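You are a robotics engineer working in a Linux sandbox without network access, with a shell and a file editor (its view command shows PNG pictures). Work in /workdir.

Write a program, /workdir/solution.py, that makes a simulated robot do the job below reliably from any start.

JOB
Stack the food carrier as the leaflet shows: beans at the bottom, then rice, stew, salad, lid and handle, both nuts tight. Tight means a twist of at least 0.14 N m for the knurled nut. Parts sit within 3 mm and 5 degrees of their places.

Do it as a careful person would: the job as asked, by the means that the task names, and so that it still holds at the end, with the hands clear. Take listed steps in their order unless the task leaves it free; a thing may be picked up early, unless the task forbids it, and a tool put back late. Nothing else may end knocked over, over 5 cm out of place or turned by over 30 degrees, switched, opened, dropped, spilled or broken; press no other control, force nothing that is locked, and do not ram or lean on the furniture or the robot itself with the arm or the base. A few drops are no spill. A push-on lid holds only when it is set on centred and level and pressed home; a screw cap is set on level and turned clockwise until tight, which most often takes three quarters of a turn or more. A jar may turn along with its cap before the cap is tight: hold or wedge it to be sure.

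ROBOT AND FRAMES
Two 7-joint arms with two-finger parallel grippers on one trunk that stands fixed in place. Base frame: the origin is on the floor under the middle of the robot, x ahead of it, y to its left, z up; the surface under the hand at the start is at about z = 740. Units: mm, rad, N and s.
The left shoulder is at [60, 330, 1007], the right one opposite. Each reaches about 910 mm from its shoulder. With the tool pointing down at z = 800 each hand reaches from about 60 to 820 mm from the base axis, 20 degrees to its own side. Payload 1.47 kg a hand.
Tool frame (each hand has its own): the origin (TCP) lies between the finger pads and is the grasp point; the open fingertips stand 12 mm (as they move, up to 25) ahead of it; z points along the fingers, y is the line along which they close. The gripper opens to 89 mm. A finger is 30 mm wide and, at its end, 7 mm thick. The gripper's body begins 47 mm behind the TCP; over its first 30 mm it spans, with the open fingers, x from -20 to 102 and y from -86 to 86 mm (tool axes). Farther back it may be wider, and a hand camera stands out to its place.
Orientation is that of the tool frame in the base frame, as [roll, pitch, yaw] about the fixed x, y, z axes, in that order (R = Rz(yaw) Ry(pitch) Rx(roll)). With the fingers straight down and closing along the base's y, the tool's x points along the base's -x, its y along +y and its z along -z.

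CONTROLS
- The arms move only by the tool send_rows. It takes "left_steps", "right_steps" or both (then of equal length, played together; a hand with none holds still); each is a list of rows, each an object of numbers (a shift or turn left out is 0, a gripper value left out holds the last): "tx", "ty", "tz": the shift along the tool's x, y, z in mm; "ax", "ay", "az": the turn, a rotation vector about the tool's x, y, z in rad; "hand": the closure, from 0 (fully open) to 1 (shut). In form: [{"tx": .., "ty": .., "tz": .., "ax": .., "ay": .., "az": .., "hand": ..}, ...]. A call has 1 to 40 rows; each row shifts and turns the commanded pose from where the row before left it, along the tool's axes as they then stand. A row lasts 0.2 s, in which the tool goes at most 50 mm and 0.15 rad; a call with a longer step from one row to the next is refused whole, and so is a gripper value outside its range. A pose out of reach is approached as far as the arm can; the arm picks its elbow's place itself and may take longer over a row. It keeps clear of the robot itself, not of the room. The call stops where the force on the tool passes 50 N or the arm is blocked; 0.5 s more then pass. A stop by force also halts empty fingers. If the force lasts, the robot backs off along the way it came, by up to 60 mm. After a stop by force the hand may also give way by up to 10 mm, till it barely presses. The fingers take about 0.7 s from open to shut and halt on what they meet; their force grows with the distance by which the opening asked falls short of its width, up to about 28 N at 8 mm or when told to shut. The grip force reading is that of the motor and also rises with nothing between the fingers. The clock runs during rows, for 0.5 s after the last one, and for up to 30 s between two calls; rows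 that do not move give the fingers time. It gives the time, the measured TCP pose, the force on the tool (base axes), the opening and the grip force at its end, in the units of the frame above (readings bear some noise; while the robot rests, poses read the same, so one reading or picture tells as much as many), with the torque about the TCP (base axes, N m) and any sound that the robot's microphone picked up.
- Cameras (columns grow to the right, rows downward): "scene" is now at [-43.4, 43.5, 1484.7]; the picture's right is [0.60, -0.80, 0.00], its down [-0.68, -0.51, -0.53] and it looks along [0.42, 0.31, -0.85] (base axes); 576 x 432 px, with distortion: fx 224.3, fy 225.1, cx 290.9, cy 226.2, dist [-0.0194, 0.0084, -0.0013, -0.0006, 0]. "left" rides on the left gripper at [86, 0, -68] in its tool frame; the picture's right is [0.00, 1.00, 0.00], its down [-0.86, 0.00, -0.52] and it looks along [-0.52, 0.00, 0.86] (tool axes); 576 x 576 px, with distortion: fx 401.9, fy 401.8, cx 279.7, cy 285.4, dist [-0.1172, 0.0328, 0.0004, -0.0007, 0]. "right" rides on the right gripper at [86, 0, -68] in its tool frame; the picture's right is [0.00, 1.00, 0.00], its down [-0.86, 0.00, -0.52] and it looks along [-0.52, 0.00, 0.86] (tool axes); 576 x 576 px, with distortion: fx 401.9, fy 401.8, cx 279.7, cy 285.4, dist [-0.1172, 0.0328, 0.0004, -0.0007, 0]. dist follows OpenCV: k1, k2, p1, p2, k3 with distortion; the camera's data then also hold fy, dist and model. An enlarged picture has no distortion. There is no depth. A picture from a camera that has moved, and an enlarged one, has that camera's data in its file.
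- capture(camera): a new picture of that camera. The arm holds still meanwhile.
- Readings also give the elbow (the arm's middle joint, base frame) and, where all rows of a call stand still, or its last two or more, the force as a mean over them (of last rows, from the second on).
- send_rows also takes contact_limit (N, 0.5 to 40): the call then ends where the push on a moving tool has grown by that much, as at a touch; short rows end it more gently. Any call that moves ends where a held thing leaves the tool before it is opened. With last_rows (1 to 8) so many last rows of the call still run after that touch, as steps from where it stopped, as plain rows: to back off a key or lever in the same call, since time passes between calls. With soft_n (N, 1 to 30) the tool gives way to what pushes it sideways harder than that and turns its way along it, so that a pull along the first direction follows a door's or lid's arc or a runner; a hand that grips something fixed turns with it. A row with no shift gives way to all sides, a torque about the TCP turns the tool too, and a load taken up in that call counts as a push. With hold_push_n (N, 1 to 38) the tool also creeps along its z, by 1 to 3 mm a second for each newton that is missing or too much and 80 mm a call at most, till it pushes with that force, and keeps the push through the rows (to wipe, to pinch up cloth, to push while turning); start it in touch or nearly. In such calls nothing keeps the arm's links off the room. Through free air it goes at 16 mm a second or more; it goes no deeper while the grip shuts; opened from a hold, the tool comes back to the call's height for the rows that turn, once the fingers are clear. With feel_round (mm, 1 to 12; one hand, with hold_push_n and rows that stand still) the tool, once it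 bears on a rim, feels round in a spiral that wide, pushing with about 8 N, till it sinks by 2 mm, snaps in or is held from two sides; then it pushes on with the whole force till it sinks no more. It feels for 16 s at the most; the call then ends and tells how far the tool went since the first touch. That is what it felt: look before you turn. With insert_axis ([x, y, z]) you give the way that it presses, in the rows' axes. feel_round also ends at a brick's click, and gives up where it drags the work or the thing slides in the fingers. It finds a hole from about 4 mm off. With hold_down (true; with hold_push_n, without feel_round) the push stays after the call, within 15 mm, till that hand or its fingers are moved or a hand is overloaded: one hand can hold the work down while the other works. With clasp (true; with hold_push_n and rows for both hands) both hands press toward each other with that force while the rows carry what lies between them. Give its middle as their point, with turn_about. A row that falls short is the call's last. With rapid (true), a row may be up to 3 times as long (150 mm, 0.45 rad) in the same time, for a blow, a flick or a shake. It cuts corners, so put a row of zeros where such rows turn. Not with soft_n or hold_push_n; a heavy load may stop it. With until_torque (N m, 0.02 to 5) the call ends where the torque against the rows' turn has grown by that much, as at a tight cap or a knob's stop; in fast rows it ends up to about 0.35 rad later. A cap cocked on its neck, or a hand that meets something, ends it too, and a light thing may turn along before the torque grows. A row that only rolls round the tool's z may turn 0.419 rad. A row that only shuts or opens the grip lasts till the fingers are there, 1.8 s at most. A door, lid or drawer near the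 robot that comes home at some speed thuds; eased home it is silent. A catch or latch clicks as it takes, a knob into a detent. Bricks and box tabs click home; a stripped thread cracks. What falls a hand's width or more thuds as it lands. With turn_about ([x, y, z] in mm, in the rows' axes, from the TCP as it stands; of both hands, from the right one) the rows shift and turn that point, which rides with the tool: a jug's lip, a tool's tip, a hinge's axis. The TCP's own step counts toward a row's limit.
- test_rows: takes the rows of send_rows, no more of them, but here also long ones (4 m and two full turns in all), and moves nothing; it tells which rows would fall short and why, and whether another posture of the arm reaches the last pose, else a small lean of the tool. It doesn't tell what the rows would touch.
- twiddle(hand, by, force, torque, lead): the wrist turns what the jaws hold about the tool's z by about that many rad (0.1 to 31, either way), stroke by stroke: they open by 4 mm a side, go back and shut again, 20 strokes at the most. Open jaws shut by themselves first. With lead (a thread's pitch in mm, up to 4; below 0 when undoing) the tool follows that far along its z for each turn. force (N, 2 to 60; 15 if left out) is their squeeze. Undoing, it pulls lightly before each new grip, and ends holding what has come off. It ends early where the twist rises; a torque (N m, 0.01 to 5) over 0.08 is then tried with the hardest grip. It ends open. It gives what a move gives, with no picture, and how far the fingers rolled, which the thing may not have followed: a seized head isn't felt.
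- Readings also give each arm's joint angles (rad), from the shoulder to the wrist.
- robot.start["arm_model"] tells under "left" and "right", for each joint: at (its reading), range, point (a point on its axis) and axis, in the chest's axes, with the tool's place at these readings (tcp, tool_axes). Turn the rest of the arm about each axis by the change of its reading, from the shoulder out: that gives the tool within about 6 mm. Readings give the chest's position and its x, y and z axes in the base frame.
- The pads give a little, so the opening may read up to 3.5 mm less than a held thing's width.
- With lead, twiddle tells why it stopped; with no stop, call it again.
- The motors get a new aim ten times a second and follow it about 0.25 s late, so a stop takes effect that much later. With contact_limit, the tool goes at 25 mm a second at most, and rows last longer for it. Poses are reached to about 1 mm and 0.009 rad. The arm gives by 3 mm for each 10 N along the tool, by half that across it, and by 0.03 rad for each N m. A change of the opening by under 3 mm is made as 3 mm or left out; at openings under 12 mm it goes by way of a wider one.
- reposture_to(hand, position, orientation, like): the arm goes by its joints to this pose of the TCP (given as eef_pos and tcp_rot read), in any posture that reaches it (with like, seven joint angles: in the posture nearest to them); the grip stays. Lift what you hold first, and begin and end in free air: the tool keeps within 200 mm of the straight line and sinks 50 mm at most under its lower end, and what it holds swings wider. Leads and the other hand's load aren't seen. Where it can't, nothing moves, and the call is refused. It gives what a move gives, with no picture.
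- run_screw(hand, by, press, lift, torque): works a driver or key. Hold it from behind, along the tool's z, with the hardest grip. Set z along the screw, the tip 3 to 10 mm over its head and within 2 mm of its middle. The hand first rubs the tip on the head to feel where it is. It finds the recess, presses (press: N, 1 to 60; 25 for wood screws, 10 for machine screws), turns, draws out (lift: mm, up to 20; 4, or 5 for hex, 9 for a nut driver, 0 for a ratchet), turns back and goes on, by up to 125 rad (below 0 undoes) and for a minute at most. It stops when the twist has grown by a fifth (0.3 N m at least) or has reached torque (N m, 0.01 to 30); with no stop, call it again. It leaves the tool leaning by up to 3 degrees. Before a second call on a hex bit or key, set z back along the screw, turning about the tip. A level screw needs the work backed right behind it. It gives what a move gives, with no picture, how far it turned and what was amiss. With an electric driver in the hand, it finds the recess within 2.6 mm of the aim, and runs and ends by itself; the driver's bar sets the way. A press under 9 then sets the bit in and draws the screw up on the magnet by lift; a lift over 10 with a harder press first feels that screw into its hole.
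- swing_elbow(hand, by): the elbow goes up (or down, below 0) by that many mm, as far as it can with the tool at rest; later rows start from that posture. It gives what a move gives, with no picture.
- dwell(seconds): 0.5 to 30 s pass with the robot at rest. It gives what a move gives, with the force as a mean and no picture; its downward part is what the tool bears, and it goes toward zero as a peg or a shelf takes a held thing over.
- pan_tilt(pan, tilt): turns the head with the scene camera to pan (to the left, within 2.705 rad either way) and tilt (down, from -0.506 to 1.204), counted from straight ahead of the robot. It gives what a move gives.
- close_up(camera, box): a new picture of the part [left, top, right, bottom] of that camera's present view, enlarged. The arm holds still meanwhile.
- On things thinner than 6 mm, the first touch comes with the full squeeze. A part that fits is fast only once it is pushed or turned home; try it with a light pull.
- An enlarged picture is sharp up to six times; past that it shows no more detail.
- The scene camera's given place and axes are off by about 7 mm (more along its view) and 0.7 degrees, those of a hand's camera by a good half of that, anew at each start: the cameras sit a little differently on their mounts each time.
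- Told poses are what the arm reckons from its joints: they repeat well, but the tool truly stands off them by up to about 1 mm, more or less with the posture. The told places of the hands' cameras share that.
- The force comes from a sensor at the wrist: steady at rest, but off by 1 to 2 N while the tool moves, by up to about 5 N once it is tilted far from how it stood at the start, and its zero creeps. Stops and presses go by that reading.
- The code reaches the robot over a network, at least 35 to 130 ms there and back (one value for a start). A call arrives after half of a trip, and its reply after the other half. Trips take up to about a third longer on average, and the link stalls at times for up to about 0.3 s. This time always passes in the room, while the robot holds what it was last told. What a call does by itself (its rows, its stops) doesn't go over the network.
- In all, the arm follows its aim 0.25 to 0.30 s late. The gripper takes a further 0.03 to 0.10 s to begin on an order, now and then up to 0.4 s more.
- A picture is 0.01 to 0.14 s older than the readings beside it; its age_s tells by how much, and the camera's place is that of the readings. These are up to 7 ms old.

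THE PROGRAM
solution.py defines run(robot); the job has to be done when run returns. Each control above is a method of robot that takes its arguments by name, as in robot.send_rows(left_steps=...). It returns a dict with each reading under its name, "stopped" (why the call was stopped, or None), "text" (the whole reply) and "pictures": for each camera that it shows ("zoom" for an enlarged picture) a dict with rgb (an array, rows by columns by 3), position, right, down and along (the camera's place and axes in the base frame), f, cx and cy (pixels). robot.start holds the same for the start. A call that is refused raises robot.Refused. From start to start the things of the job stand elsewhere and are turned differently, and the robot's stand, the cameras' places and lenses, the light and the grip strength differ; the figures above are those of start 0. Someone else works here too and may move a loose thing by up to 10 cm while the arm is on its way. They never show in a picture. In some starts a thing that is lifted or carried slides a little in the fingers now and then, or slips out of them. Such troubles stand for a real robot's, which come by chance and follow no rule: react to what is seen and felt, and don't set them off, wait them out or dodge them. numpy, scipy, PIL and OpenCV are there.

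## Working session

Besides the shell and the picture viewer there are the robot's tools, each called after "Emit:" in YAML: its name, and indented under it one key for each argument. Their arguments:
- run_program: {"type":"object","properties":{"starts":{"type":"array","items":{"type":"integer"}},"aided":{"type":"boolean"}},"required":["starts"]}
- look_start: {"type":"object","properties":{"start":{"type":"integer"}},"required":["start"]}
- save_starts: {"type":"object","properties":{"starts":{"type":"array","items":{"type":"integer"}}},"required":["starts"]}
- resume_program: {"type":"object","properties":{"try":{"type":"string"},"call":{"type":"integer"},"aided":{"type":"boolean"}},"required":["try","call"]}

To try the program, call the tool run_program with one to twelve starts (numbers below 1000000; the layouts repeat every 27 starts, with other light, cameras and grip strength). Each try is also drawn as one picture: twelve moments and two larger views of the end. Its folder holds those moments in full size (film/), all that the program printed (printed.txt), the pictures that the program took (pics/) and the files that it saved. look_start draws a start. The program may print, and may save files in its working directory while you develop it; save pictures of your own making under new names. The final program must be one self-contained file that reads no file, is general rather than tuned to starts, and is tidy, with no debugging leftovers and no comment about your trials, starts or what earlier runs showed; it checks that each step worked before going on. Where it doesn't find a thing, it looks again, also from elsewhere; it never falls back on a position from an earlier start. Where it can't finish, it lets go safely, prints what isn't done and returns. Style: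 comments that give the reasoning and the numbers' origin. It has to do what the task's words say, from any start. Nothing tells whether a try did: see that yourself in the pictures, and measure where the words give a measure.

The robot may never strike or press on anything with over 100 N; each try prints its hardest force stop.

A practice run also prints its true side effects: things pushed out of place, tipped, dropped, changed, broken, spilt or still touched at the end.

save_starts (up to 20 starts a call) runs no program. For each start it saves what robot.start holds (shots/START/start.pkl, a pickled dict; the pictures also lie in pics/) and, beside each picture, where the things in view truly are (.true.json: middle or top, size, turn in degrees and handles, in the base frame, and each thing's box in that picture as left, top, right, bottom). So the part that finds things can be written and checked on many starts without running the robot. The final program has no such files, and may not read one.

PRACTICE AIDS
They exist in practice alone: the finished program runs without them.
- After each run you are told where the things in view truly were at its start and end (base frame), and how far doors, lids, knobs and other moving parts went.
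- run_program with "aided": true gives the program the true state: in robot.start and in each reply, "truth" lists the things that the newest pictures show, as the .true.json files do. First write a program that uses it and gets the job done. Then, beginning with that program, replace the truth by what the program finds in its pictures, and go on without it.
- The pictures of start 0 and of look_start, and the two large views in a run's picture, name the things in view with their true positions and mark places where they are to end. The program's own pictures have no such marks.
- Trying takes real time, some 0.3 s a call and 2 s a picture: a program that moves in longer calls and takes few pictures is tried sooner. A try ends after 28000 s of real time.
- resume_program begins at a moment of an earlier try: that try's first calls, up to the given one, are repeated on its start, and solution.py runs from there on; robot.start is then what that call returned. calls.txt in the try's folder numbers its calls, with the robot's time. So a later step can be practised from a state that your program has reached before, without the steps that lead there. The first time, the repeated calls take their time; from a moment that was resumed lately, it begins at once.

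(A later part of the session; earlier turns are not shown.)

```bash
cd /workdir && ls && wc -l src/*.py && cat src/p1.py
```

```text
build.sh
dev
mont.py
pics
runs
shots
solution.py
src
src_v1
start0
tab.py
tab2.py
  350 src/p1.py
  491 src/p2.py
  175 src/p3.py
  641 src/p4.py
 1657 total
"""Stack the food carrier: four pans, lid, handle and two knurled nuts.

The left hand does the work and its camera does all the measuring: the parts'
outlines are matched to the edges in its pictures.  Units are mm, rad and N.
"""
import cv2
import numpy as np
from scipy.spatial.transform import Rotation

# ---------------------------------------------------------------- the parts
# Sizes of the parts, measured in enlarged pictures.  A part's origin is the
# middle of its underside; its x runs through the two holes or rods.
TABLE = 740.0                     # height of the top, from the task
RIM_IN, RIM_OUT = 55.35, 58.0     # radii of the rim, of pans and dish alike
PAN_HEIGHT, EAR_TOP = 46.0, 39.2
FOOD_TOP = 28.0                   # the food lies 18 mm under the rim
DISH_FLOOR, DISH_RIM = 5.0, 11.0
PAN_PITCH = 40.0                  # a pan's foot sinks 6 mm into the one below
ROD_X, ROD_RADIUS, ROD_TOP = 72.0, 3.0, 206.0
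HOLE_RADIUS = 4.7                 # so a hole has 1.7 mm of play on a rod
LID_RADIUS, LID_EDGE, LID_FACE = 58.9, 8.0, 10.5
KNOB_RADIUS, KNOB_TOP = 21.0, 23.0
STRAP_TOP, BAR_Z, BAR_RADIUS, BAR_END = 5.0, 40.3, 7.9, 38.0
NUT_RADIUS, NUT_TOP, NUT_SHOULDER = 12.3, 16.0, 4.0
# The leaflet is an A3 sheet that leans back from its foot, on a prop.
LEAFLET_SIDE, LEAFLET_RIDGE, LEAFLET_PROP = 210.0, np.array([134.0, 0, 265.0]), 193.0
PANS = ("beans", "rice", "stew", "salad")                       # bottom first
# How far over a part's underside its holes begin.
HOLE_Z = {**{name: EAR_TOP - 3 for name in PANS}, "handle": 0.0, "nut": 0.0}

# ---------------------------------------------------------------- geometry
UP = np.array([0.0, 0.0, 1.0])
DOWN = np.diag([1.0, -1.0, -1.0])     # fingers down, camera toward the base's x


def turn(vector):
    return Rotation.from_rotvec(vector).as_matrix()


def turn_vector(matrix):
    return Rotation.from_matrix(matrix).as_rotvec()


def turn_z(angle):
    c, s = np.cos(angle), np.sin(angle)
    return np.array([[c, -s, 0.0], [s, c, 0.0], [0.0, 0.0, 1.0]])


def heading(angle):
    return np.array([np.cos(angle), np.sin(angle), 0.0])


def bearing(vector):
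    return float(np.arctan2(vector[1], vector[0]))


def wrap(angle, period=2 * np.pi):
    return (angle + period / 2) % period - period / 2


def length(vector):
    return np.linalg.norm(vector, axis=-1)


def apart(a, b):
    """Distance of two points as seen from above."""
    return length(np.asarray(a)[..., :2] - np.asarray(b)[..., :2])


class Pose:
    """A place p and axes R (as columns)."""

    def __init__(self, p, R):
        self.p, self.R = np.array(p, float), np.array(R, float)

    def __matmul__(self, other):
        return Pose(self.place(other.p), self.R @ other.R)

    def inverse(self):
        return Pose(-self.R.T @ self.p, self.R.T)

    def place(self, points):
        return np.asarray(points, float) @ self.R.T + self.p

    def local(self, points):
        return (np.asarray(points, float) - self.p) @ self.R

    def shifted(self, by):
        return Pose(self.p + by, self.R)

    def raised(self, by):
        return self.shifted(by * UP)

    def backed(self, by):
        """Drawn back along its own z."""
        return self.shifted(-by * self.R[:, 2])

    def at_height(self, z):
        return self.raised(z - self.p[2])

    def nudged(self, step):
        """Shifted by step[:3] and turned in place by step[3:], in base axes."""
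        return Pose(self.p + step[:3], turn(step[3:]) @ self.R)

    def step_to(self, other):
        return np.append(other.p - self.p, turn_vector(other.R @ self.R.T))

    @property
    def yaw(self):
        return bearing(self.R[:, 0])

    @property
    def tilt(self):
        """Angle between the z axis and the plumb line, up or down."""
        return float(np.arccos(min(1.0, abs(self.R[2, 2]))))


def standing(xy, yaw=0.0, z=TABLE):
    return Pose([xy[0], xy[1], z], turn_z(yaw))


# ---------------------------------------------------------------- outlines
# An outline is a list of points on a part's edges with their tangents, as an
# array of n x 2 x 3.  It depends on the eye's place (in the part's frame),
# since round things show another silhouette from each side.
def arc(centre, radius, count, start=0.0, end=2 * np.pi):
    a = start + (end - start) * (np.arange(count) + 0.5) / count
    c, s, zero = np.cos(a), np.sin(a), 0 * a
    return np.stack([centre + radius * np.stack([c, s, zero], 1),
                     np.stack([-s, c, zero], 1)], 1)


def half_ring(centre, radius, count, eye, far):
    middle = bearing(eye - centre) + (np.pi if far else 0.0)
    return arc(np.array(centre, float), radius, count, middle - 1.4, middle + 1.4)


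def line(a, b, count):
    a, b = np.array(a, float), np.array(b, float)
    points = a + (b - a) * (np.arange(count)[:, None] + 0.5) / count
    return np.stack([points, np.tile((b - a) / length(b - a), (count, 1))], 1)


def flanks(a, b, radius, count, eye):
    """The two silhouette lines of a cylinder from a to b."""
    a, b = np.array(a, float), np.array(b, float)
    axis = (b - a) / length(b - a)
    out = eye - a - axis * ((eye - a) @ axis)
    distance = max(length(out), 1.01 * radius)
    out, k = out / distance, radius / distance
    offsets = [radius * (k * out + side * np.sqrt(1 - k * k) * np.cross(axis, out))
               for side in (1, -1)]
    return np.vstack([line(a + o, b + o, count) for o in offsets])


def drum(radius, bottom, top, count, eye):
    """The silhouette of an upright cylinder: its foot wherever its side shows, else its top."""
    ring = arc([0, 0, top], radius, count)
    ring[ring[:, 0, :2] @ eye[:2] > radius ** 2, 0, 2] = bottom
    if apart(eye, [0, 0]) < 0.3 * (eye[2] - top):
        return ring
    return np.vstack([ring, flanks([0, 0, bottom], [0, 0, top], radius, 4, eye)])


def tabs(root, tip, half_width, corner, z, count):
    """Two flat tabs with rounded corners, one toward each end of the x axis."""
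    one = np.vstack([piece for side in (1, -1) for piece in (
        line([root, side * half_width, z], [tip - corner, side * half_width, z], count),
        arc([tip - corner, side * (half_width - corner), z], corner, 8, 0, side * np.pi / 2))])
    return np.vstack([one, one * [-1, -1, 1]])


def holes(z):
    return np.vstack([arc([side * ROD_X, 0, z], HOLE_RADIUS, 16) for side in (1, -1)])


def rim(z, eye):
    # Outside, the rim is chamfered by 1 mm; a flat line of sight passes over that.
    outer, top = arc([0, 0, z - 1], RIM_OUT, 64), arc([0, 0, z], RIM_OUT - 1.05, 64)
    flat = RIM_OUT - outer[:, 0, :2] @ eye[:2] / RIM_OUT > eye[2] - z
    outer[flat] = top[flat]
    return np.vstack([arc([0, 0, z], RIM_IN, 80), outer])


def past_rim(edges, eye, z):
    """Those edges outside a vessel that its rim, at height z, doesn't hide."""
    points = edges[:, 0]
    share = (z - points[:, 2:]) / (eye[2] - points[:, 2:])
    return edges[length((points + share * (eye - points))[:, :2]) > RIM_OUT + 1]


PAN_EARS = np.vstack([tabs(60, 85, 13.1, 11.3, EAR_TOP, 6), holes(EAR_TOP)])
FRAME_EARS = tabs(61, 85, 14.1, 12.5, 3.8, 5)
STRAP = np.vstack([tabs(0, 85.6, 13.1, 12.3, STRAP_TOP, 18), holes(STRAP_TOP)])


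def pan_outline(eye):
    return np.vstack([rim(PAN_HEIGHT, eye), past_rim(PAN_EARS, eye, PAN_HEIGHT)])


def dish_outline(eye):
    return np.vstack([rim(DISH_RIM, eye), past_rim(FRAME_EARS, eye, DISH_RIM)])


def rod_outline(eye, side, bare_from):
    """One rod from the height where it comes out of the stack."""
    x = side * ROD_X
    # The end is chamfered by 1 mm to a face of 2 mm radius; the face makes the
    # silhouette unless the eye looks down more steeply than the chamfer.
    steep = apart(eye, [x, 0]) < 0.9 * (eye[2] - ROD_TOP)
    radius, z = (2.9, ROD_TOP - 1) if steep else (2.0, ROD_TOP)
    thread = max(bare_from, ROD_TOP - 15)
    edges = [half_ring([x, 0, z], radius, 10, eye, far=True),
             flanks([x, 0, thread], [x, 0, ROD_TOP - 1], ROD_RADIUS - 0.1, 8, eye)]
    if bare_from < thread:
        count = int(np.clip((thread - bare_from) / 4, 4, 30))
        edges.append(flanks([x, 0, bare_from], [x, 0, thread], ROD_RADIUS, count, eye))
    return np.vstack(edges)


def frame_outline(eye):
    return np.vstack([dish_outline(eye)] + [rod_outline(eye, s, 15.0) for s in (1, -1)])


def lid_outline(eye):
    return np.vstack([arc([0, 0, LID_EDGE], LID_RADIUS, 80),
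                      drum(KNOB_RADIUS - 0.1, LID_FACE, KNOB_TOP - 0.4, 44, eye)])


def handle_outline(eye):
    bar = flanks([3 - BAR_END, 0, BAR_Z], [BAR_END - 3, 0, BAR_Z], BAR_RADIUS, 16, eye)
    # The bar hides the strap where the line of sight passes through it.
    points = STRAP[:, 0]
    sight = eye - points
    across = np.maximum((sight[:, 1:] ** 2).sum(1), 1e-6)
    share = (([0, BAR_Z] - points[:, 1:]) * sight[:, 1:]).sum(1) / across
    nearest = points + share[:, None] * sight
    hidden = ((share > 0) & (length(nearest[:, 1:] - [0, BAR_Z]) < BAR_RADIUS + 1)
              & (abs(nearest[:, 0]) < BAR_END + 8))
    return np.vstack([STRAP[~hidden], bar])


def nut_outline(eye):
    return np.vstack([drum(NUT_RADIUS, NUT_SHOULDER, NUT_TOP - 0.7, 44, eye),
                      half_ring([0, 0, NUT_TOP - 0.4], 3.2, 8, eye, far=True),
                      half_ring([0, 0, NUT_TOP], 3.45, 8, eye, far=False)])


def posed_outline(outline, pose, eye):
    """A part's outline in the frame in which the part has this pose."""
    edges = outline(pose.local(eye))
    return np.stack([pose.place(edges[:, 0]), edges[:, 1] @ pose.R.T], 1)


OUTLINES = {"frame": frame_outline, "lid": lid_outline, "handle": handle_outline,
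            "nut": nut_outline, **{name: pan_outline for name in PANS}}


def kind(name):
    """'nut 1' and 'nut 2' are both of the kind 'nut'."""
    return name.split()[0]


# ---------------------------------------------------------------- solids
FULL_OPENING = 88.8
CAMERA = np.array([86.0, 0.0, -68.0])     # on the tool, from the task


def finger_reach(opening):
    """How far the fingertips stand ahead of the TCP: they swing on an arc."""
    return float(np.interp(opening, [0, 27, 44, 62, 75, FULL_OPENING],
                           [24.7, 25.1, 24, 20.8, 17.3, 12.3]))


class Block:
    """A box between two values each of x, y and z, its upright edges rounded."""

    def __init__(self, x, y, z, rounding=0.0):
        spans = np.array([x, y, z], float)
        self.middle, self.half = spans.mean(1), abs(spans[:, 1] - spans[:, 0]) / 2
        self.core, self.rounding = self.half[:2] - rounding, rounding

    def gap(self, points):
        """The least distance from any of the points; 0 if one is inside."""
        out = abs(points - self.middle)
        beside = length(np.maximum(out[:, :2] - self.core, 0)) - self.rounding
        return np.hypot(np.maximum(beside, 0), np.maximum(out[:, 2] - self.half[2], 0)).min()

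    def skin(self, step=14.0):
        """Points on the top and on the sides, `step` apart at the most."""
        axes = [np.linspace(-h, h, int(np.ceil(2 * h / step)) + 1) for h in self.half]
        grid = np.stack(np.meshgrid(*axes), -1).reshape(-1, 3)
        grid = grid[(abs(grid[:, :2]) == self.half[:2]).any(1) | (grid[:, 2] == self.half[2])]
        core = np.clip(grid[:, :2], -self.core, self.core)
        out = grid[:, :2] - core
        grid[:, :2] = core + out * np.minimum(1, self.rounding / (length(out) + 1e-9))[:, None]
        return grid + self.middle


def cylinder(radius, z, x=0.0):
    return Block((x - radius, x + radius), (-radius, radius), z, radius)


def strip(z):
    """The strap, or a pair of ears."""
    return Block((-85.6, 85.6), (-13.3, 13.3), z, 11)


def finger_shapes(opening, margin):
    """The fingers as their camera shows them: tip, shank, joint and two links.

    Each is the hull of two cuts across the tool's z, and each cut is given by
    its half width in x, its span in y and its z.
    """
    tip, y = finger_reach(opening), opening / 2
    shapes = [[(14.5, y, y + 6.5, tip), (14.5, y, y + 6.5, tip - 18)],
              [(14, y, y + 11.5, tip - 18), (14, y, y + 11.5, tip - 44)],
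              [(12, y + 4, y + 16, tip - 41), (12, y + 2, y + 18, tip - 50)],
              [(8, y + 2, y + 17, tip - 45), (6, y + 2, y + 35, tip - 61)],
              [(6, y + 2, y + 35, tip - 61), (6, 8, 75, -80)]]
    return [np.array([[end * (half + margin), side * span, z + margin]
                      for half, inner, outer, z in cuts for end in (1, -1)
                      for span in (inner - margin, outer + margin)])
            for cuts in shapes for side in (1, -1)]


def hand_blocks(opening):
    """Fingers, body, camera and wrist, in the tool frame: all that might knock."""
    tip, y = finger_reach(opening), opening / 2
    fingers = [Block((-16, 16), (side * y, side * (y + thick)), (tip - end, tip - start))
               for side in (1, -1)
               for thick, start, end in ((7, 0, 17), (12, 17, 42), (24, 41, 55), (45, 50, 72))]
    return fingers + [Block((-40, 40), (-62, 62), (-150, -55), 20),
                      Block((20, 103), (-17, 17), (-110, -50)), cylinder(55, (-300, -150))]


BLOCKS = {"frame": [cylinder(RIM_OUT, (0, DISH_RIM)), strip((0, 4))]
          + [cylinder(ROD_RADIUS, (0, ROD_TOP), side * ROD_X) for side in (1, -1)],
          "lid": [cylinder(LID_RADIUS, (0, LID_FACE)), cylinder(KNOB_RADIUS, (LID_FACE, KNOB_TOP))],
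          "handle": [strip((0, STRAP_TOP)), Block((-BAR_END, BAR_END), (-BAR_RADIUS, BAR_RADIUS),
                                                  (STRAP_TOP, BAR_Z + BAR_RADIUS))],
          "nut": [cylinder(NUT_RADIUS, (0, NUT_TOP))],
          **{name: [cylinder(RIM_OUT, (0, PAN_HEIGHT)), strip((EAR_TOP - 3, EAR_TOP))]
             for name in PANS}}
SKINS = {name: np.vstack([block.skin() for block in blocks]) for name, blocks in BLOCKS.items()}
SKINS["leaflet"] = np.array([foot + share * (LEAFLET_RIDGE - foot) + [0, y, 0]
                             for foot in np.array([[0, 0, 0], [LEAFLET_PROP, 0, 0]])
                             for share in np.linspace(0, 1, 16)
                             for y in np.linspace(-LEAFLET_SIDE, LEAFLET_SIDE, 22)])
```

```bash
cd /workdir && cat src/p2.py
```

```text
# ---------------------------------------------------------------- pictures
class Mount:
    """Where a hand's camera sits on its tool.

    The told place is off by some mm and tenths of a degree, anew each time;
    `error` is that offset in the camera's axes, found by calibrate().
    """

    def __init__(self):
        self.told, self.error, self.known = [], np.zeros(6), False

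    def note(self, tool, camera):
        self.told.append(tool.inverse() @ camera)

    def on_tool(self):
        """The told mount; a mean, as the TCP's readings bear some noise."""
        turns = Rotation.from_matrix([m.R for m in self.told]).mean()
        return Pose(np.median([m.p for m in self.told], axis=0), turns.as_matrix())


class View:
    """One picture of a hand's camera with all that is known about it."""

    def __init__(self, picture, mount, tool, opening):
        self.rgb = picture["rgb"].astype(np.float32)
        self.lens = [picture["f"], picture.get("fy", picture["f"]), picture["cx"], picture["cy"]]
        self.distortion = picture.get("dist", np.zeros(5))
        # In an enlarged picture an edge is some pixels wide; all pixel
        # measures grow with it.  500 px is a little over the plain focal length.
        self.grain = max(1.0, np.sqrt(picture["f"] / 500))
        self.smooth = cv2.GaussianBlur(self.rgb, (0, 0), 0.7 * self.grain)
        axes = np.array([picture["right"], picture["down"], picture["along"]]).T
        self.told = Pose(picture["position"], Rotation.from_matrix(axes).as_matrix())
        self.mount = mount
        mount.note(tool, self.told)
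        # The camera's place is steadier than the TCP's reading.
        self.tool = self.told @ mount.on_tool().inverse()
        self.free = np.ones(self.rgb.shape[:2], np.uint8)
        self.free[-26:] = 0                       # the gripper's body shows there
        self.hide(self.tool, finger_shapes(opening, 0.3 if mount.known else 6.0))

    @property
    def camera(self):
        error = self.mount.error
        return self.told @ Pose(error[:3], turn(error[3:]))

    def project(self, points):
        seen = self.camera.local(points)
        depth = np.maximum(seen[..., 2], 1.0)
        # Far outside the picture the lens's formula folds back; stay short of it.
        x, y = (np.clip(seen[..., i] / depth, -1.5, 1.5) for i in (0, 1))
        k1, k2, p1, p2 = self.distortion[:4]
        r2 = x * x + y * y
        gain = 1 + k1 * r2 + k2 * r2 * r2
        fx, fy, cx, cy = self.lens
        return np.stack([fx * (x * gain + 2 * p1 * x * y + p2 * (r2 + 2 * x * x)) + cx,
                         fy * (y * gain + p1 * (r2 + 2 * y * y) + 2 * p2 * x * y) + cy], -1)

    def hide(self, pose, shapes):
        """Leave out the pixels that these convex shapes cover, and a seam round them."""
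        for points in shapes:
            hull = cv2.convexHull(self.project(pose.place(points)).round().astype(np.int32))
            cv2.fillConvexPoly(self.free, hull, 0)
            cv2.polylines(self.free, [hull], True, 0, 3)

    def shows(self, pixels):
        u, v = (np.round(pixels[..., i]).astype(int) for i in (0, 1))
        rows, columns = self.free.shape
        inside = (u >= 3) & (v >= 3) & (u < columns - 3) & (v < rows - 3)
        return inside & (self.free[np.clip(v, 0, rows - 1), np.clip(u, 0, columns - 1)] > 0)

    def sample(self, pixels):
        pixels = pixels.astype(np.float32)
        return cv2.remap(self.smooth, pixels[..., 0], pixels[..., 1], cv2.INTER_LINEAR,
                         borderMode=cv2.BORDER_REPLICATE)

    def colours(self, points):
        """The colours at those of the points that the picture shows."""
        pixels = self.project(points)
        pixels = pixels[self.shows(pixels)]
        return self.sample(pixels[None])[0] if len(pixels) else np.zeros((0, 3))

    def ray(self, pixel):
        fx, fy, cx, cy = self.lens
        flat = cv2.undistortPoints(np.array([[pixel]], float), np.array(
            [[fx, 0, cx], [0, fy, cy], [0, 0, 1]]), np.array(self.distortion, float))
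        return self.camera.R @ np.append(flat.ravel(), 1.0)

    def on_level(self, pixel, z):
        ray, eye = self.ray(pixel), self.camera.p
        return eye + ray * (z - eye[2]) / min(ray[2], -1e-3)


# ---------------------------------------------------------------- edge fitting
FAINTEST_EDGE = 3.0     # grey levels per pixel; the pictures' grain stays below


class Edges:
    """What a picture shows across an outline, within `reach` pixels of it."""

    def __init__(self, view, outline, pose, spread=None, reach=3.0):
        edges = outline(pose.local(view.camera.p))
        self.view, self.total = view, len(edges)
        edges = edges[view.shows(view.project(pose.place(edges[:, 0])))]
        self.points = pose.place(edges[:, 0])
        self.count = len(edges)
        if not self.count:
            return
        pixels = view.project(self.points)
        along = view.project(self.points + 0.2 * edges[:, 1] @ pose.R.T) - pixels
        along *= view.grain / np.maximum(length(along), 1e-9)[:, None]
        across = along[:, ::-1] * [1, -1]
        # By how many grains each point moves across its edge per mm of shift ...
        self.by_shift = np.stack([((view.project(self.points + 0.2 * axis) - pixels) * across).sum(1)
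                                  for axis in np.eye(3)], 1) / (0.2 * view.grain ** 2)
        # ... and so per step of the whole pose.
        self.by_step = self.about(pose.p)
        if spread is not None:
            reach += min(40.0, np.percentile(length(self.by_step @ spread.T), 90) * 2.2)
        reach = np.ceil(reach)
        self.offsets = np.arange(-reach, reach + 0.1, 0.5)
        ladder = np.arange(-reach - 1, reach + 1.1, 0.5)
        across_line = pixels[:, None] + ladder[:, None] * across[:, None]
        profile = sum(view.sample(across_line + k * along[:, None]) for k in (-1.3, 0, 1.3)) / 3
        slope = length(profile[:, 2:] - profile[:, :-2])
        before, here, after = slope[:, :-2], slope[:, 1:-1], slope[:, 2:]
        peak = (here >= before) & (here > after) & (here > FAINTEST_EDGE)
        # Strong edges count little more than clear ones: a glint is no better.
        self.strength = peak * here / (here + 2 * FAINTEST_EDGE)
        self.exact = self.offsets + 0.25 * (before - after) / np.minimum(
            before - 2 * here + after, -1e-6)

    def about(self, centre):
        return np.hstack([self.by_shift, np.cross(self.points - centre, self.by_shift)])

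    def support(self, steps, blur):
        """How well each of these steps would lay the outline on edges."""
        tent = np.clip(1 - abs(self.offsets[:, None] - self.offsets) / (2 * blur), 0, 1)
        near = (self.strength[:, None, :] * tent).max(2)
        near -= near.mean(1, keepdims=True)       # clutter fits everywhere: no merit
        index = np.round((steps @ self.by_step.T - self.offsets[0]) * 2).astype(int)
        return near[np.arange(self.count), np.clip(index, 0, len(self.offsets) - 1)].sum(1)

    def nearest(self, width):
        """Each point's distance to its likeliest edge, and the weight of that."""
        merit = self.strength * np.exp(-0.5 * (self.offsets / width) ** 2)
        rows, best = np.arange(self.count), merit.argmax(1)
        found = merit[rows, best] > 0.01
        miss = np.where(found, self.exact[rows, best], 0.0)
        return miss, found * self.strength[rows, best] / (1 + (2 * miss / width) ** 2)


class Fit:
    """A fitted pose; `quality` is the share of its visible outline that lies on
    edges, `seen` the share of the outline that is visible."""

    def __init__(self, pose, quality, seen):
        self.pose, self.quality, self.seen = pose, quality, seen

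    def good(self, quality=0.55, seen=0.45):
        return self.quality >= quality and self.seen >= seen


# A spread is the doubt about a pose: each of its rows is a step (see
# Pose.nudged) by which the pose may be off, one standard deviation long.
def flat_spread(shift, yaw=0.0, rise=0.0, tilt=0.0):
    """The doubt about a thing that stands about level."""
    return np.diag([shift, shift, rise, tilt, tilt, yaw])


def hinged_spread(pose, hinge, shifts, turns):
    """The doubt about a thing that can slide along a hinge's axes and turn about them."""
    slides, axes = hinge.R.T * np.c_[shifts], hinge.R.T * np.c_[turns]
    return np.block([[slides, 0 * axes], [np.cross(axes, pose.p - hinge.p), axes]])


def fit(views, outline, guess, spread):
    """The pose near `guess` at which the outline lies on the pictures' edges.

    A shrinking random search finds the right edges among their neighbours,
    then least squares settle on them.  Both count in standard deviations.
    """
    def gather(pose, **how):
        every = [Edges(view, outline, pose, **how) for view in views]
        return [e for e in every if e.count], sum(e.total for e in every)

    dice = np.random.default_rng(0)
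    pose, gone = guess, np.zeros(6)
    for share in (1.0, 0.35):
        edges, _ = gather(pose, spread=share * spread)
        if not edges:
            return Fit(guess, 0.0, 0.0)
        pull = 0.005 * sum(e.count for e in edges)
        scale = share * max(np.median(length(e.by_step @ spread.T)) for e in edges)
        best = np.zeros((1, 6))
        for narrow in (1.0, 0.4, 0.15):
            steps = dice.normal(size=(1200, 6)) * share * narrow * spread.any(1)
            steps = np.vstack([best, steps + best[np.arange(1200) % len(best)]])
            blur = float(np.clip(0.25 * narrow * scale, 0.75, 3.0))
            merit = sum(e.support(steps @ spread, blur) for e in edges)
            best = steps[np.argsort(pull * length(steps + gone) ** 2 - merit)[:8]]
        pose, gone = pose.nudged(best[0] @ spread), gone + best[0]
    for width in (2.0, 1.4, 1.0, 1.0):
        edges, total = gather(pose, reach=2 * width + 1)
        if not edges:
            return Fit(guess, 0.0, 0.0)
        miss, weight = np.hstack([e.nearest(width) for e in edges])
        # Neighbouring points err alike, so each counts as 1.5 px, not as its 0.3.
        slopes = np.vstack([e.by_step for e in edges]) @ spread.T / 1.5
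        step = np.linalg.solve(slopes.T * weight @ slopes + np.eye(6),
                               slopes.T @ (weight * miss / 1.5) - gone)
        pose, gone = pose.nudged(step @ spread), gone + step
    return Fit(pose, float(np.mean((weight > 0) & (abs(miss) < 1.0))), len(miss) / total)


def best_fit(views, outline, starts, enough=0.8):
    """The best fit from several (guess, spread), tried in turn till one is good enough."""
    best = None
    for guess, spread in starts:
        result = fit(views, outline, guess, spread)
        if best is None or result.quality > best.quality + 0.02:
            best = result
        if best.quality >= enough:
            break
    return best


def calibrate(mount, views, poses, doubt):
    """Find the camera's mount error together with the parts' places.

    The parts stood still in all the views.  Views with the wrist rolled
    differently pin the offset across the tool; the parts' known sizes and the
    table's height pin the rest.  `doubt` is the share of the error still left.
    """
    names = sorted(poses)
    size, sightings = 6 + 3 * len(names), []
    for view in views:
        for index, name in enumerate(names):
            outline, pose = OUTLINES[kind(name)], poses[name]
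            edges = Edges(view, outline, pose)
            if edges.count < 0.5 * edges.total:
                continue
            # Each picture picks its own edges first, lest all settle on wrong ones.
            seen = fit([view], outline, pose, doubt * flat_spread(5.0, 0.02, 4.0, 0.007))
            if not seen.good(0.65):
                continue
            edges = Edges(view, outline, seen.pose)
            miss, weight = edges.nearest(1.0)
            miss -= edges.by_step @ [*(pose.p - seen.pose.p), *turn_vector(pose.R @ seen.pose.R.T)]
            camera, slopes = view.camera, np.zeros((edges.count, size))
            moved = -edges.about(camera.p)
            slopes[:, :3], slopes[:, 3:6] = moved[:, :3] @ camera.R, moved[:, 3:] @ camera.R
            slopes[:, 6 + 3 * index:9 + 3 * index] = edges.by_step[:, [0, 1, 5]]
            sightings.append((slopes, miss, weight))
    # The task gives the mount as good to about 4 mm and 0.4 degrees.
    pull = (1.5 / np.array([4.0] * 3 + [0.007] * 3 + [30.0, 30.0, 0.3] * len(names))) ** 2
    step = np.zeros(size)
    for tolerance in (10.0, 2.0, 1.0, 0.7):      # px; sightings that disagree fade out
        normal, right = np.diag(pull), -pull * np.append(mount.error, np.zeros(size - 6))
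        for slopes, miss, weight in sightings:
            discord = np.average((miss - slopes @ step) ** 2, weights=weight)
            trusted = slopes.T * weight / (1 + discord / tolerance ** 2) ** 2
            normal, right = normal + trusted @ slopes, right + trusted @ miss
        step = np.linalg.solve(normal, right)
    mount.error = mount.error + step[:6]
    for name, (x, y, yaw) in zip(names, step[6:].reshape(-1, 3)):
        poses[name] = poses[name].nudged(np.array([x, y, 0, 0, 0, yaw]))


# ---------------------------------------------------------------- finding parts
def tint(rgb):
    """Red and blue against green, as logarithms: shade doesn't change them."""
    logs = np.log(np.asarray(rgb, np.float32) + 6)
    return logs[..., [0, 2]] - logs[..., 1:2]


def is_red(rgb):
    return tint(rgb)[..., 0] > 0.5


def is_leafy(rgb):
    return (tint(rgb)[..., 1] < -0.5) & (tint(rgb)[..., 0] < -0.1)


def disc_points(pose, z, inner, outer):
    """Points all over a level ring on a part."""
    return pose.place(np.vstack([arc([0, 0, z], r, 40)[:, 0] for r in np.linspace(inner, outer, 5)]))


class Plan:
    """A picture redrawn from straight above, as if all lay `rise` above `base`."""

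    STEP = 2.0      # mm per cell

    def __init__(self, view, base, rise):
        self.base, z = base, base + rise
        eye, ahead = view.camera.p, view.camera.R[:, 2]
        height = eye[2] - z
        centre = eye + ahead * height * 0.8
        half = min(450.0, 1.1 * height + 60)
        axis = np.arange(-half, half, self.STEP)
        x, y = np.meshgrid(centre[0] + axis, centre[1] + axis, indexing="ij")
        self.points = np.stack([x, y, np.full_like(x, z)], -1)
        pixels = view.project(self.points)
        self.valid = cv2.erode(view.shows(pixels).astype(np.uint8), np.ones((3, 3))) > 0
        # Blur the picture by as much as it shrinks, lest thin rims fall between cells.
        shrink = view.lens[0] * self.STEP / height
        blurred = cv2.GaussianBlur(view.rgb, (0, 0), max(0.6, 0.4 * shrink))
        self.rgb = cv2.remap(blurred, *np.moveaxis(pixels.astype(np.float32), -1, 0), cv2.INTER_LINEAR)
        gx, gy = (cv2.Sobel(self.rgb, -1, i, 1 - i, scale=0.125) for i in (0, 1))
        # Edge directions as doubled angles, so that dark to light and light to
        # dark count alike; their length is near 1 for any clear edge.
        xx, yy, xy = (gx * gx).sum(2), (gy * gy).sum(2), (gx * gy).sum(2)
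        gain = (self.valid / (xx + yy + 30)).astype(np.float32)
        self.grain = [cv2.GaussianBlur(c * gain, (0, 0), 0.6) for c in (xx - yy, 2 * xy)]

    def match(self, edges, yaw):
        """How well the flat outline, so turned, fits at each cell: up to 1."""
        points, tangents = (edges[:, i] @ turn_z(yaw).T for i in (0, 1))
        cells = np.round(points[:, :2] / self.STEP).astype(int)
        half = abs(cells).max()
        doubled = 2 * np.arctan2(tangents[:, 1], tangents[:, 0]) + np.pi
        total = 0
        for grain, weight in zip(self.grain, (np.cos(doubled), np.sin(doubled))):
            kernel = np.zeros((2 * half + 1,) * 2, np.float32)
            np.add.at(kernel, tuple((cells + half).T), weight / len(cells))
            total = total + cv2.filter2D(grain, -1, kernel, borderType=cv2.BORDER_CONSTANT)
        return total

    def best_places(self, edges, yaws, least, count):
        """The best few places and turns for an outline, 40 mm apart or more."""
        matches = np.array([self.match(edges, yaw) for yaw in yaws])
        best, places = matches.max(0), []
        while len(places) < count and best.max() > least:
            cell = np.unravel_index(best.argmax(), best.shape)
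            yaw = yaws[matches[(slice(None), *cell)].argmax()]
            places.append(standing(self.points[cell], yaw, self.base))
            best[apart(self.points, self.points[cell]) < 40] = 0
        return places


class Finder:
    """Finds the parts that stand on the table, anywhere in a picture."""

    def __init__(self, views, shoulder):
        # The table fills most of the band that the arm works in.
        band = np.array([shoulder * [1, 1, 0] + r * heading(a) + TABLE * UP
                         for r in range(450, 700, 10) for a in np.arange(-0.5, 0.9, 0.02)])
        colours = np.vstack([view.colours(band) for view in views])
        self.brightness = np.median(colours.mean(1))
        tints = tint(colours)
        self.table = np.median(tints, axis=0)
        for _ in range(3):
            self.table = np.median(tints[length(tints - self.table) < 0.15], axis=0)

    def is_table(self, rgb):
        # Bare steel lies about 0.35 from the table's tint: draw the line halfway.
        return length(tint(rgb) - self.table) < 0.17

    def surroundings(self, view, pose, radius):
        """The share of table round a place, and the table's brightness there."""
        ring = view.colours(disc_points(pose, 0, radius, radius + 25))
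        table = self.is_table(ring)
        if not table.any():
            return 0.0, 1.0
        return table.mean(), np.percentile(ring[table].mean(1), 70)

    def contents(self, view, pose):
        """Which pan this is, by its food."""
        food = view.colours(disc_points(pose, 0.5 * (FOOD_TOP + PAN_HEIGHT), 8, 36))
        around, brightness = self.surroundings(view, pose, 70)
        if len(food) < 60 or around < 0.25:
            return None
        grey = food.mean(1)
        if is_red(food).mean() > 0.5:
            return "stew"
        if is_leafy(food).mean() > 0.5:
            return "salad"
        if np.median(grey) < 0.55 * brightness:
            return "beans"
        # Grains make rice speckled; the dish and the lid are smooth.
        speckle = np.median(abs(np.diff(grey))) / np.median(grey)
        return "rice" if speckle > 0.025 and self.is_table(food).mean() < 0.3 else None

    def is_what_it_seems(self, view, name, pose):
        """Whether the colours inside a fitted outline are that part's."""
        if name in PANS:
            return self.contents(view, pose) == name
        around, brightness = self.surroundings(view, pose, 18 if name == "nut" else 66)
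        if name == "nut":
            face = view.colours(disc_points(pose, NUT_TOP, 6, 10))
            return around > 0.4 and len(face) > 100 and is_red(face).mean() > 0.8
        if name == "handle":
            dark = view.colours(pose.place(line([-30, 0, BAR_Z], [30, 0, BAR_Z], 30)[:, 0]))
            light = view.colours(pose.place(np.vstack(
                [line([s * 45, 0, STRAP_TOP], [s * 64, 0, STRAP_TOP], 15)[:, 0] for s in (1, -1)])))
        else:
            dark = view.colours(disc_points(pose, KNOB_TOP if name == "lid" else DISH_FLOOR, 3, 14))
            light = view.colours(disc_points(pose, LID_EDGE, 38, 48))
        if min(len(dark), len(light)) < 10 or around < 0.25 or self.is_table(light).mean() > 0.5:
            return False
        black_middle = np.median(dark) < 0.7 * np.median(light)
        if name == "frame":
            return not black_middle and np.median(light) > 0.55 * brightness
        return black_middle and not is_red(light).any()

    def turned(self, view, outline, pose):
        """A round part's pose, turned to where its ears show best."""
        def merit(yaw):
            edges = Edges(view, outline, standing(pose.p, yaw, pose.p[2]))
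            return edges.nearest(2.0)[1].sum() if edges.count else 0.0
        return standing(pose.p, max(np.arange(0, np.pi, 0.05), key=merit), pose.p[2])

    def guesses(self, view, wanted, base):
        """Rough places of things that might be the wanted parts."""
        # Until the mount is known the height is doubtful too.
        rise = 0.5 if view.mount.known else 4.0
        centred = flat_spread(3.0, rise=rise)
        if wanted & set(PANS):
            ring = arc([0, 0, 0], RIM_OUT - 1, 120)
            for pose in Plan(view, base, PAN_HEIGHT).best_places(ring, [0.0], 0.2, 7):
                name = self.contents(view, pose)
                if name in wanted:
                    pose = fit([view], lambda eye: rim(PAN_HEIGHT, eye), pose, centred).pose
                    yield name, self.turned(view, pan_outline, pose)
        if wanted & {"frame", "lid", "handle"}:
            plan = Plan(view, base, LID_EDGE)
            for pose in plan.best_places(arc([0, 0, 0], RIM_OUT + 0.7, 120), [0.0], 0.2, 7):
                if "lid" in wanted and self.is_what_it_seems(view, "lid", pose):
                    yield "lid", pose
                elif "frame" in wanted and self.is_what_it_seems(view, "frame", pose):
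                    pose = fit([view], lambda eye: rim(DISH_RIM, eye), pose, centred).pose
                    yield "frame", self.turned(view, dish_outline, pose)
            if "handle" in wanted:
                strap = tabs(0, 85.6, 13.1, 12.3, 0, 16)
                for pose in plan.best_places(strap, np.arange(0, np.pi, 0.07), 0.25, 5):
                    if self.is_what_it_seems(view, "handle", pose):
                        yield "handle", pose
        if "nut" in wanted:
            red = (is_red(view.smooth) & (view.free > 0)).astype(np.uint8)
            _, _, stats, middles = cv2.connectedComponentsWithStats(red)
            for area, middle in zip(stats[1:, cv2.CC_STAT_AREA], middles[1:]):
                place = view.on_level(middle, base + 0.6 * NUT_TOP)
                radius = view.lens[0] * NUT_RADIUS / max(view.camera.local(place)[2], 1.0)
                if 0.55 < area / (np.pi * radius ** 2) < 1.8:
                    yield "nut", standing(place, z=base)

    def find(self, view, wanted, base=TABLE):
        """The wanted kinds of parts that the picture shows, as (kind, Fit)."""
        found = []
        for name, pose in self.guesses(view, set(wanted), base):
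            rise = 0.0 if view.mount.known else 4.0
            spread = flat_spread(2.5, 0.0 if name in ("lid", "nut") else 0.04, rise)
            result = fit([view], OUTLINES[name], pose, spread)
            if result.good(0.65) and self.is_what_it_seems(view, name, result.pose):
                found.append((name, result))
        return found



    def leaflet(self, views, frame):
        """The middle of the leaflet's foot, its x pointing behind it; or None.

        It only has to be kept clear of, so a few mm will do: a random search
        for the pose with paper just inside its edges and table just outside.
        """
        def seam(inset):
            up = LEAFLET_RIDGE / length(LEAFLET_RIDGE)
            side = np.array([0, LEAFLET_SIDE - inset, 0])
            return np.vstack([line(inset * up - side, inset * up + side, 12)[:, 0]] + [
                line(s * side, s * side + 150 * up, 4)[:, 0] for s in (1, -1)])

        insets = np.array([-45, -20, -6, 6, 20, 45])
        points, signs = np.vstack([seam(inset) for inset in insets]), np.repeat(np.sign(insets), 20)
        papers = [view.free * np.where(self.is_table(view.smooth), -1, view.smooth.mean(2)
                                       > 1.3 * self.brightness) for view in views]

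        def merits(poses):
            spots = np.array([standing(pose, pose[2]).place(points) for pose in poses])
            total = np.zeros(spots.shape[:2])
            for view, paper in zip(views, papers):
                pixels = view.project(spots)
                u, v = np.moveaxis(np.clip(pixels, 0, len(paper) - 1).astype(int), -1, 0)
                total += view.shows(pixels) * paper[v, u] * signs
            return np.clip(total, -1, 1).mean(1)

        dice, best = np.random.default_rng(0), np.array([[frame.p[0] + 120, frame.p[1], 0.0]])
        for narrow in (1.0, 0.3, 0.1, 0.03):
            poses = best[np.arange(1500) % len(best)] + narrow * dice.normal(size=(1500, 3)) * [90, 130, 0.3]
            best = poses[np.argsort(-merits(poses))[:10]]
        return standing(best[0], best[0, 2]) if merits(best[:1])[0] > 0.45 else None
```

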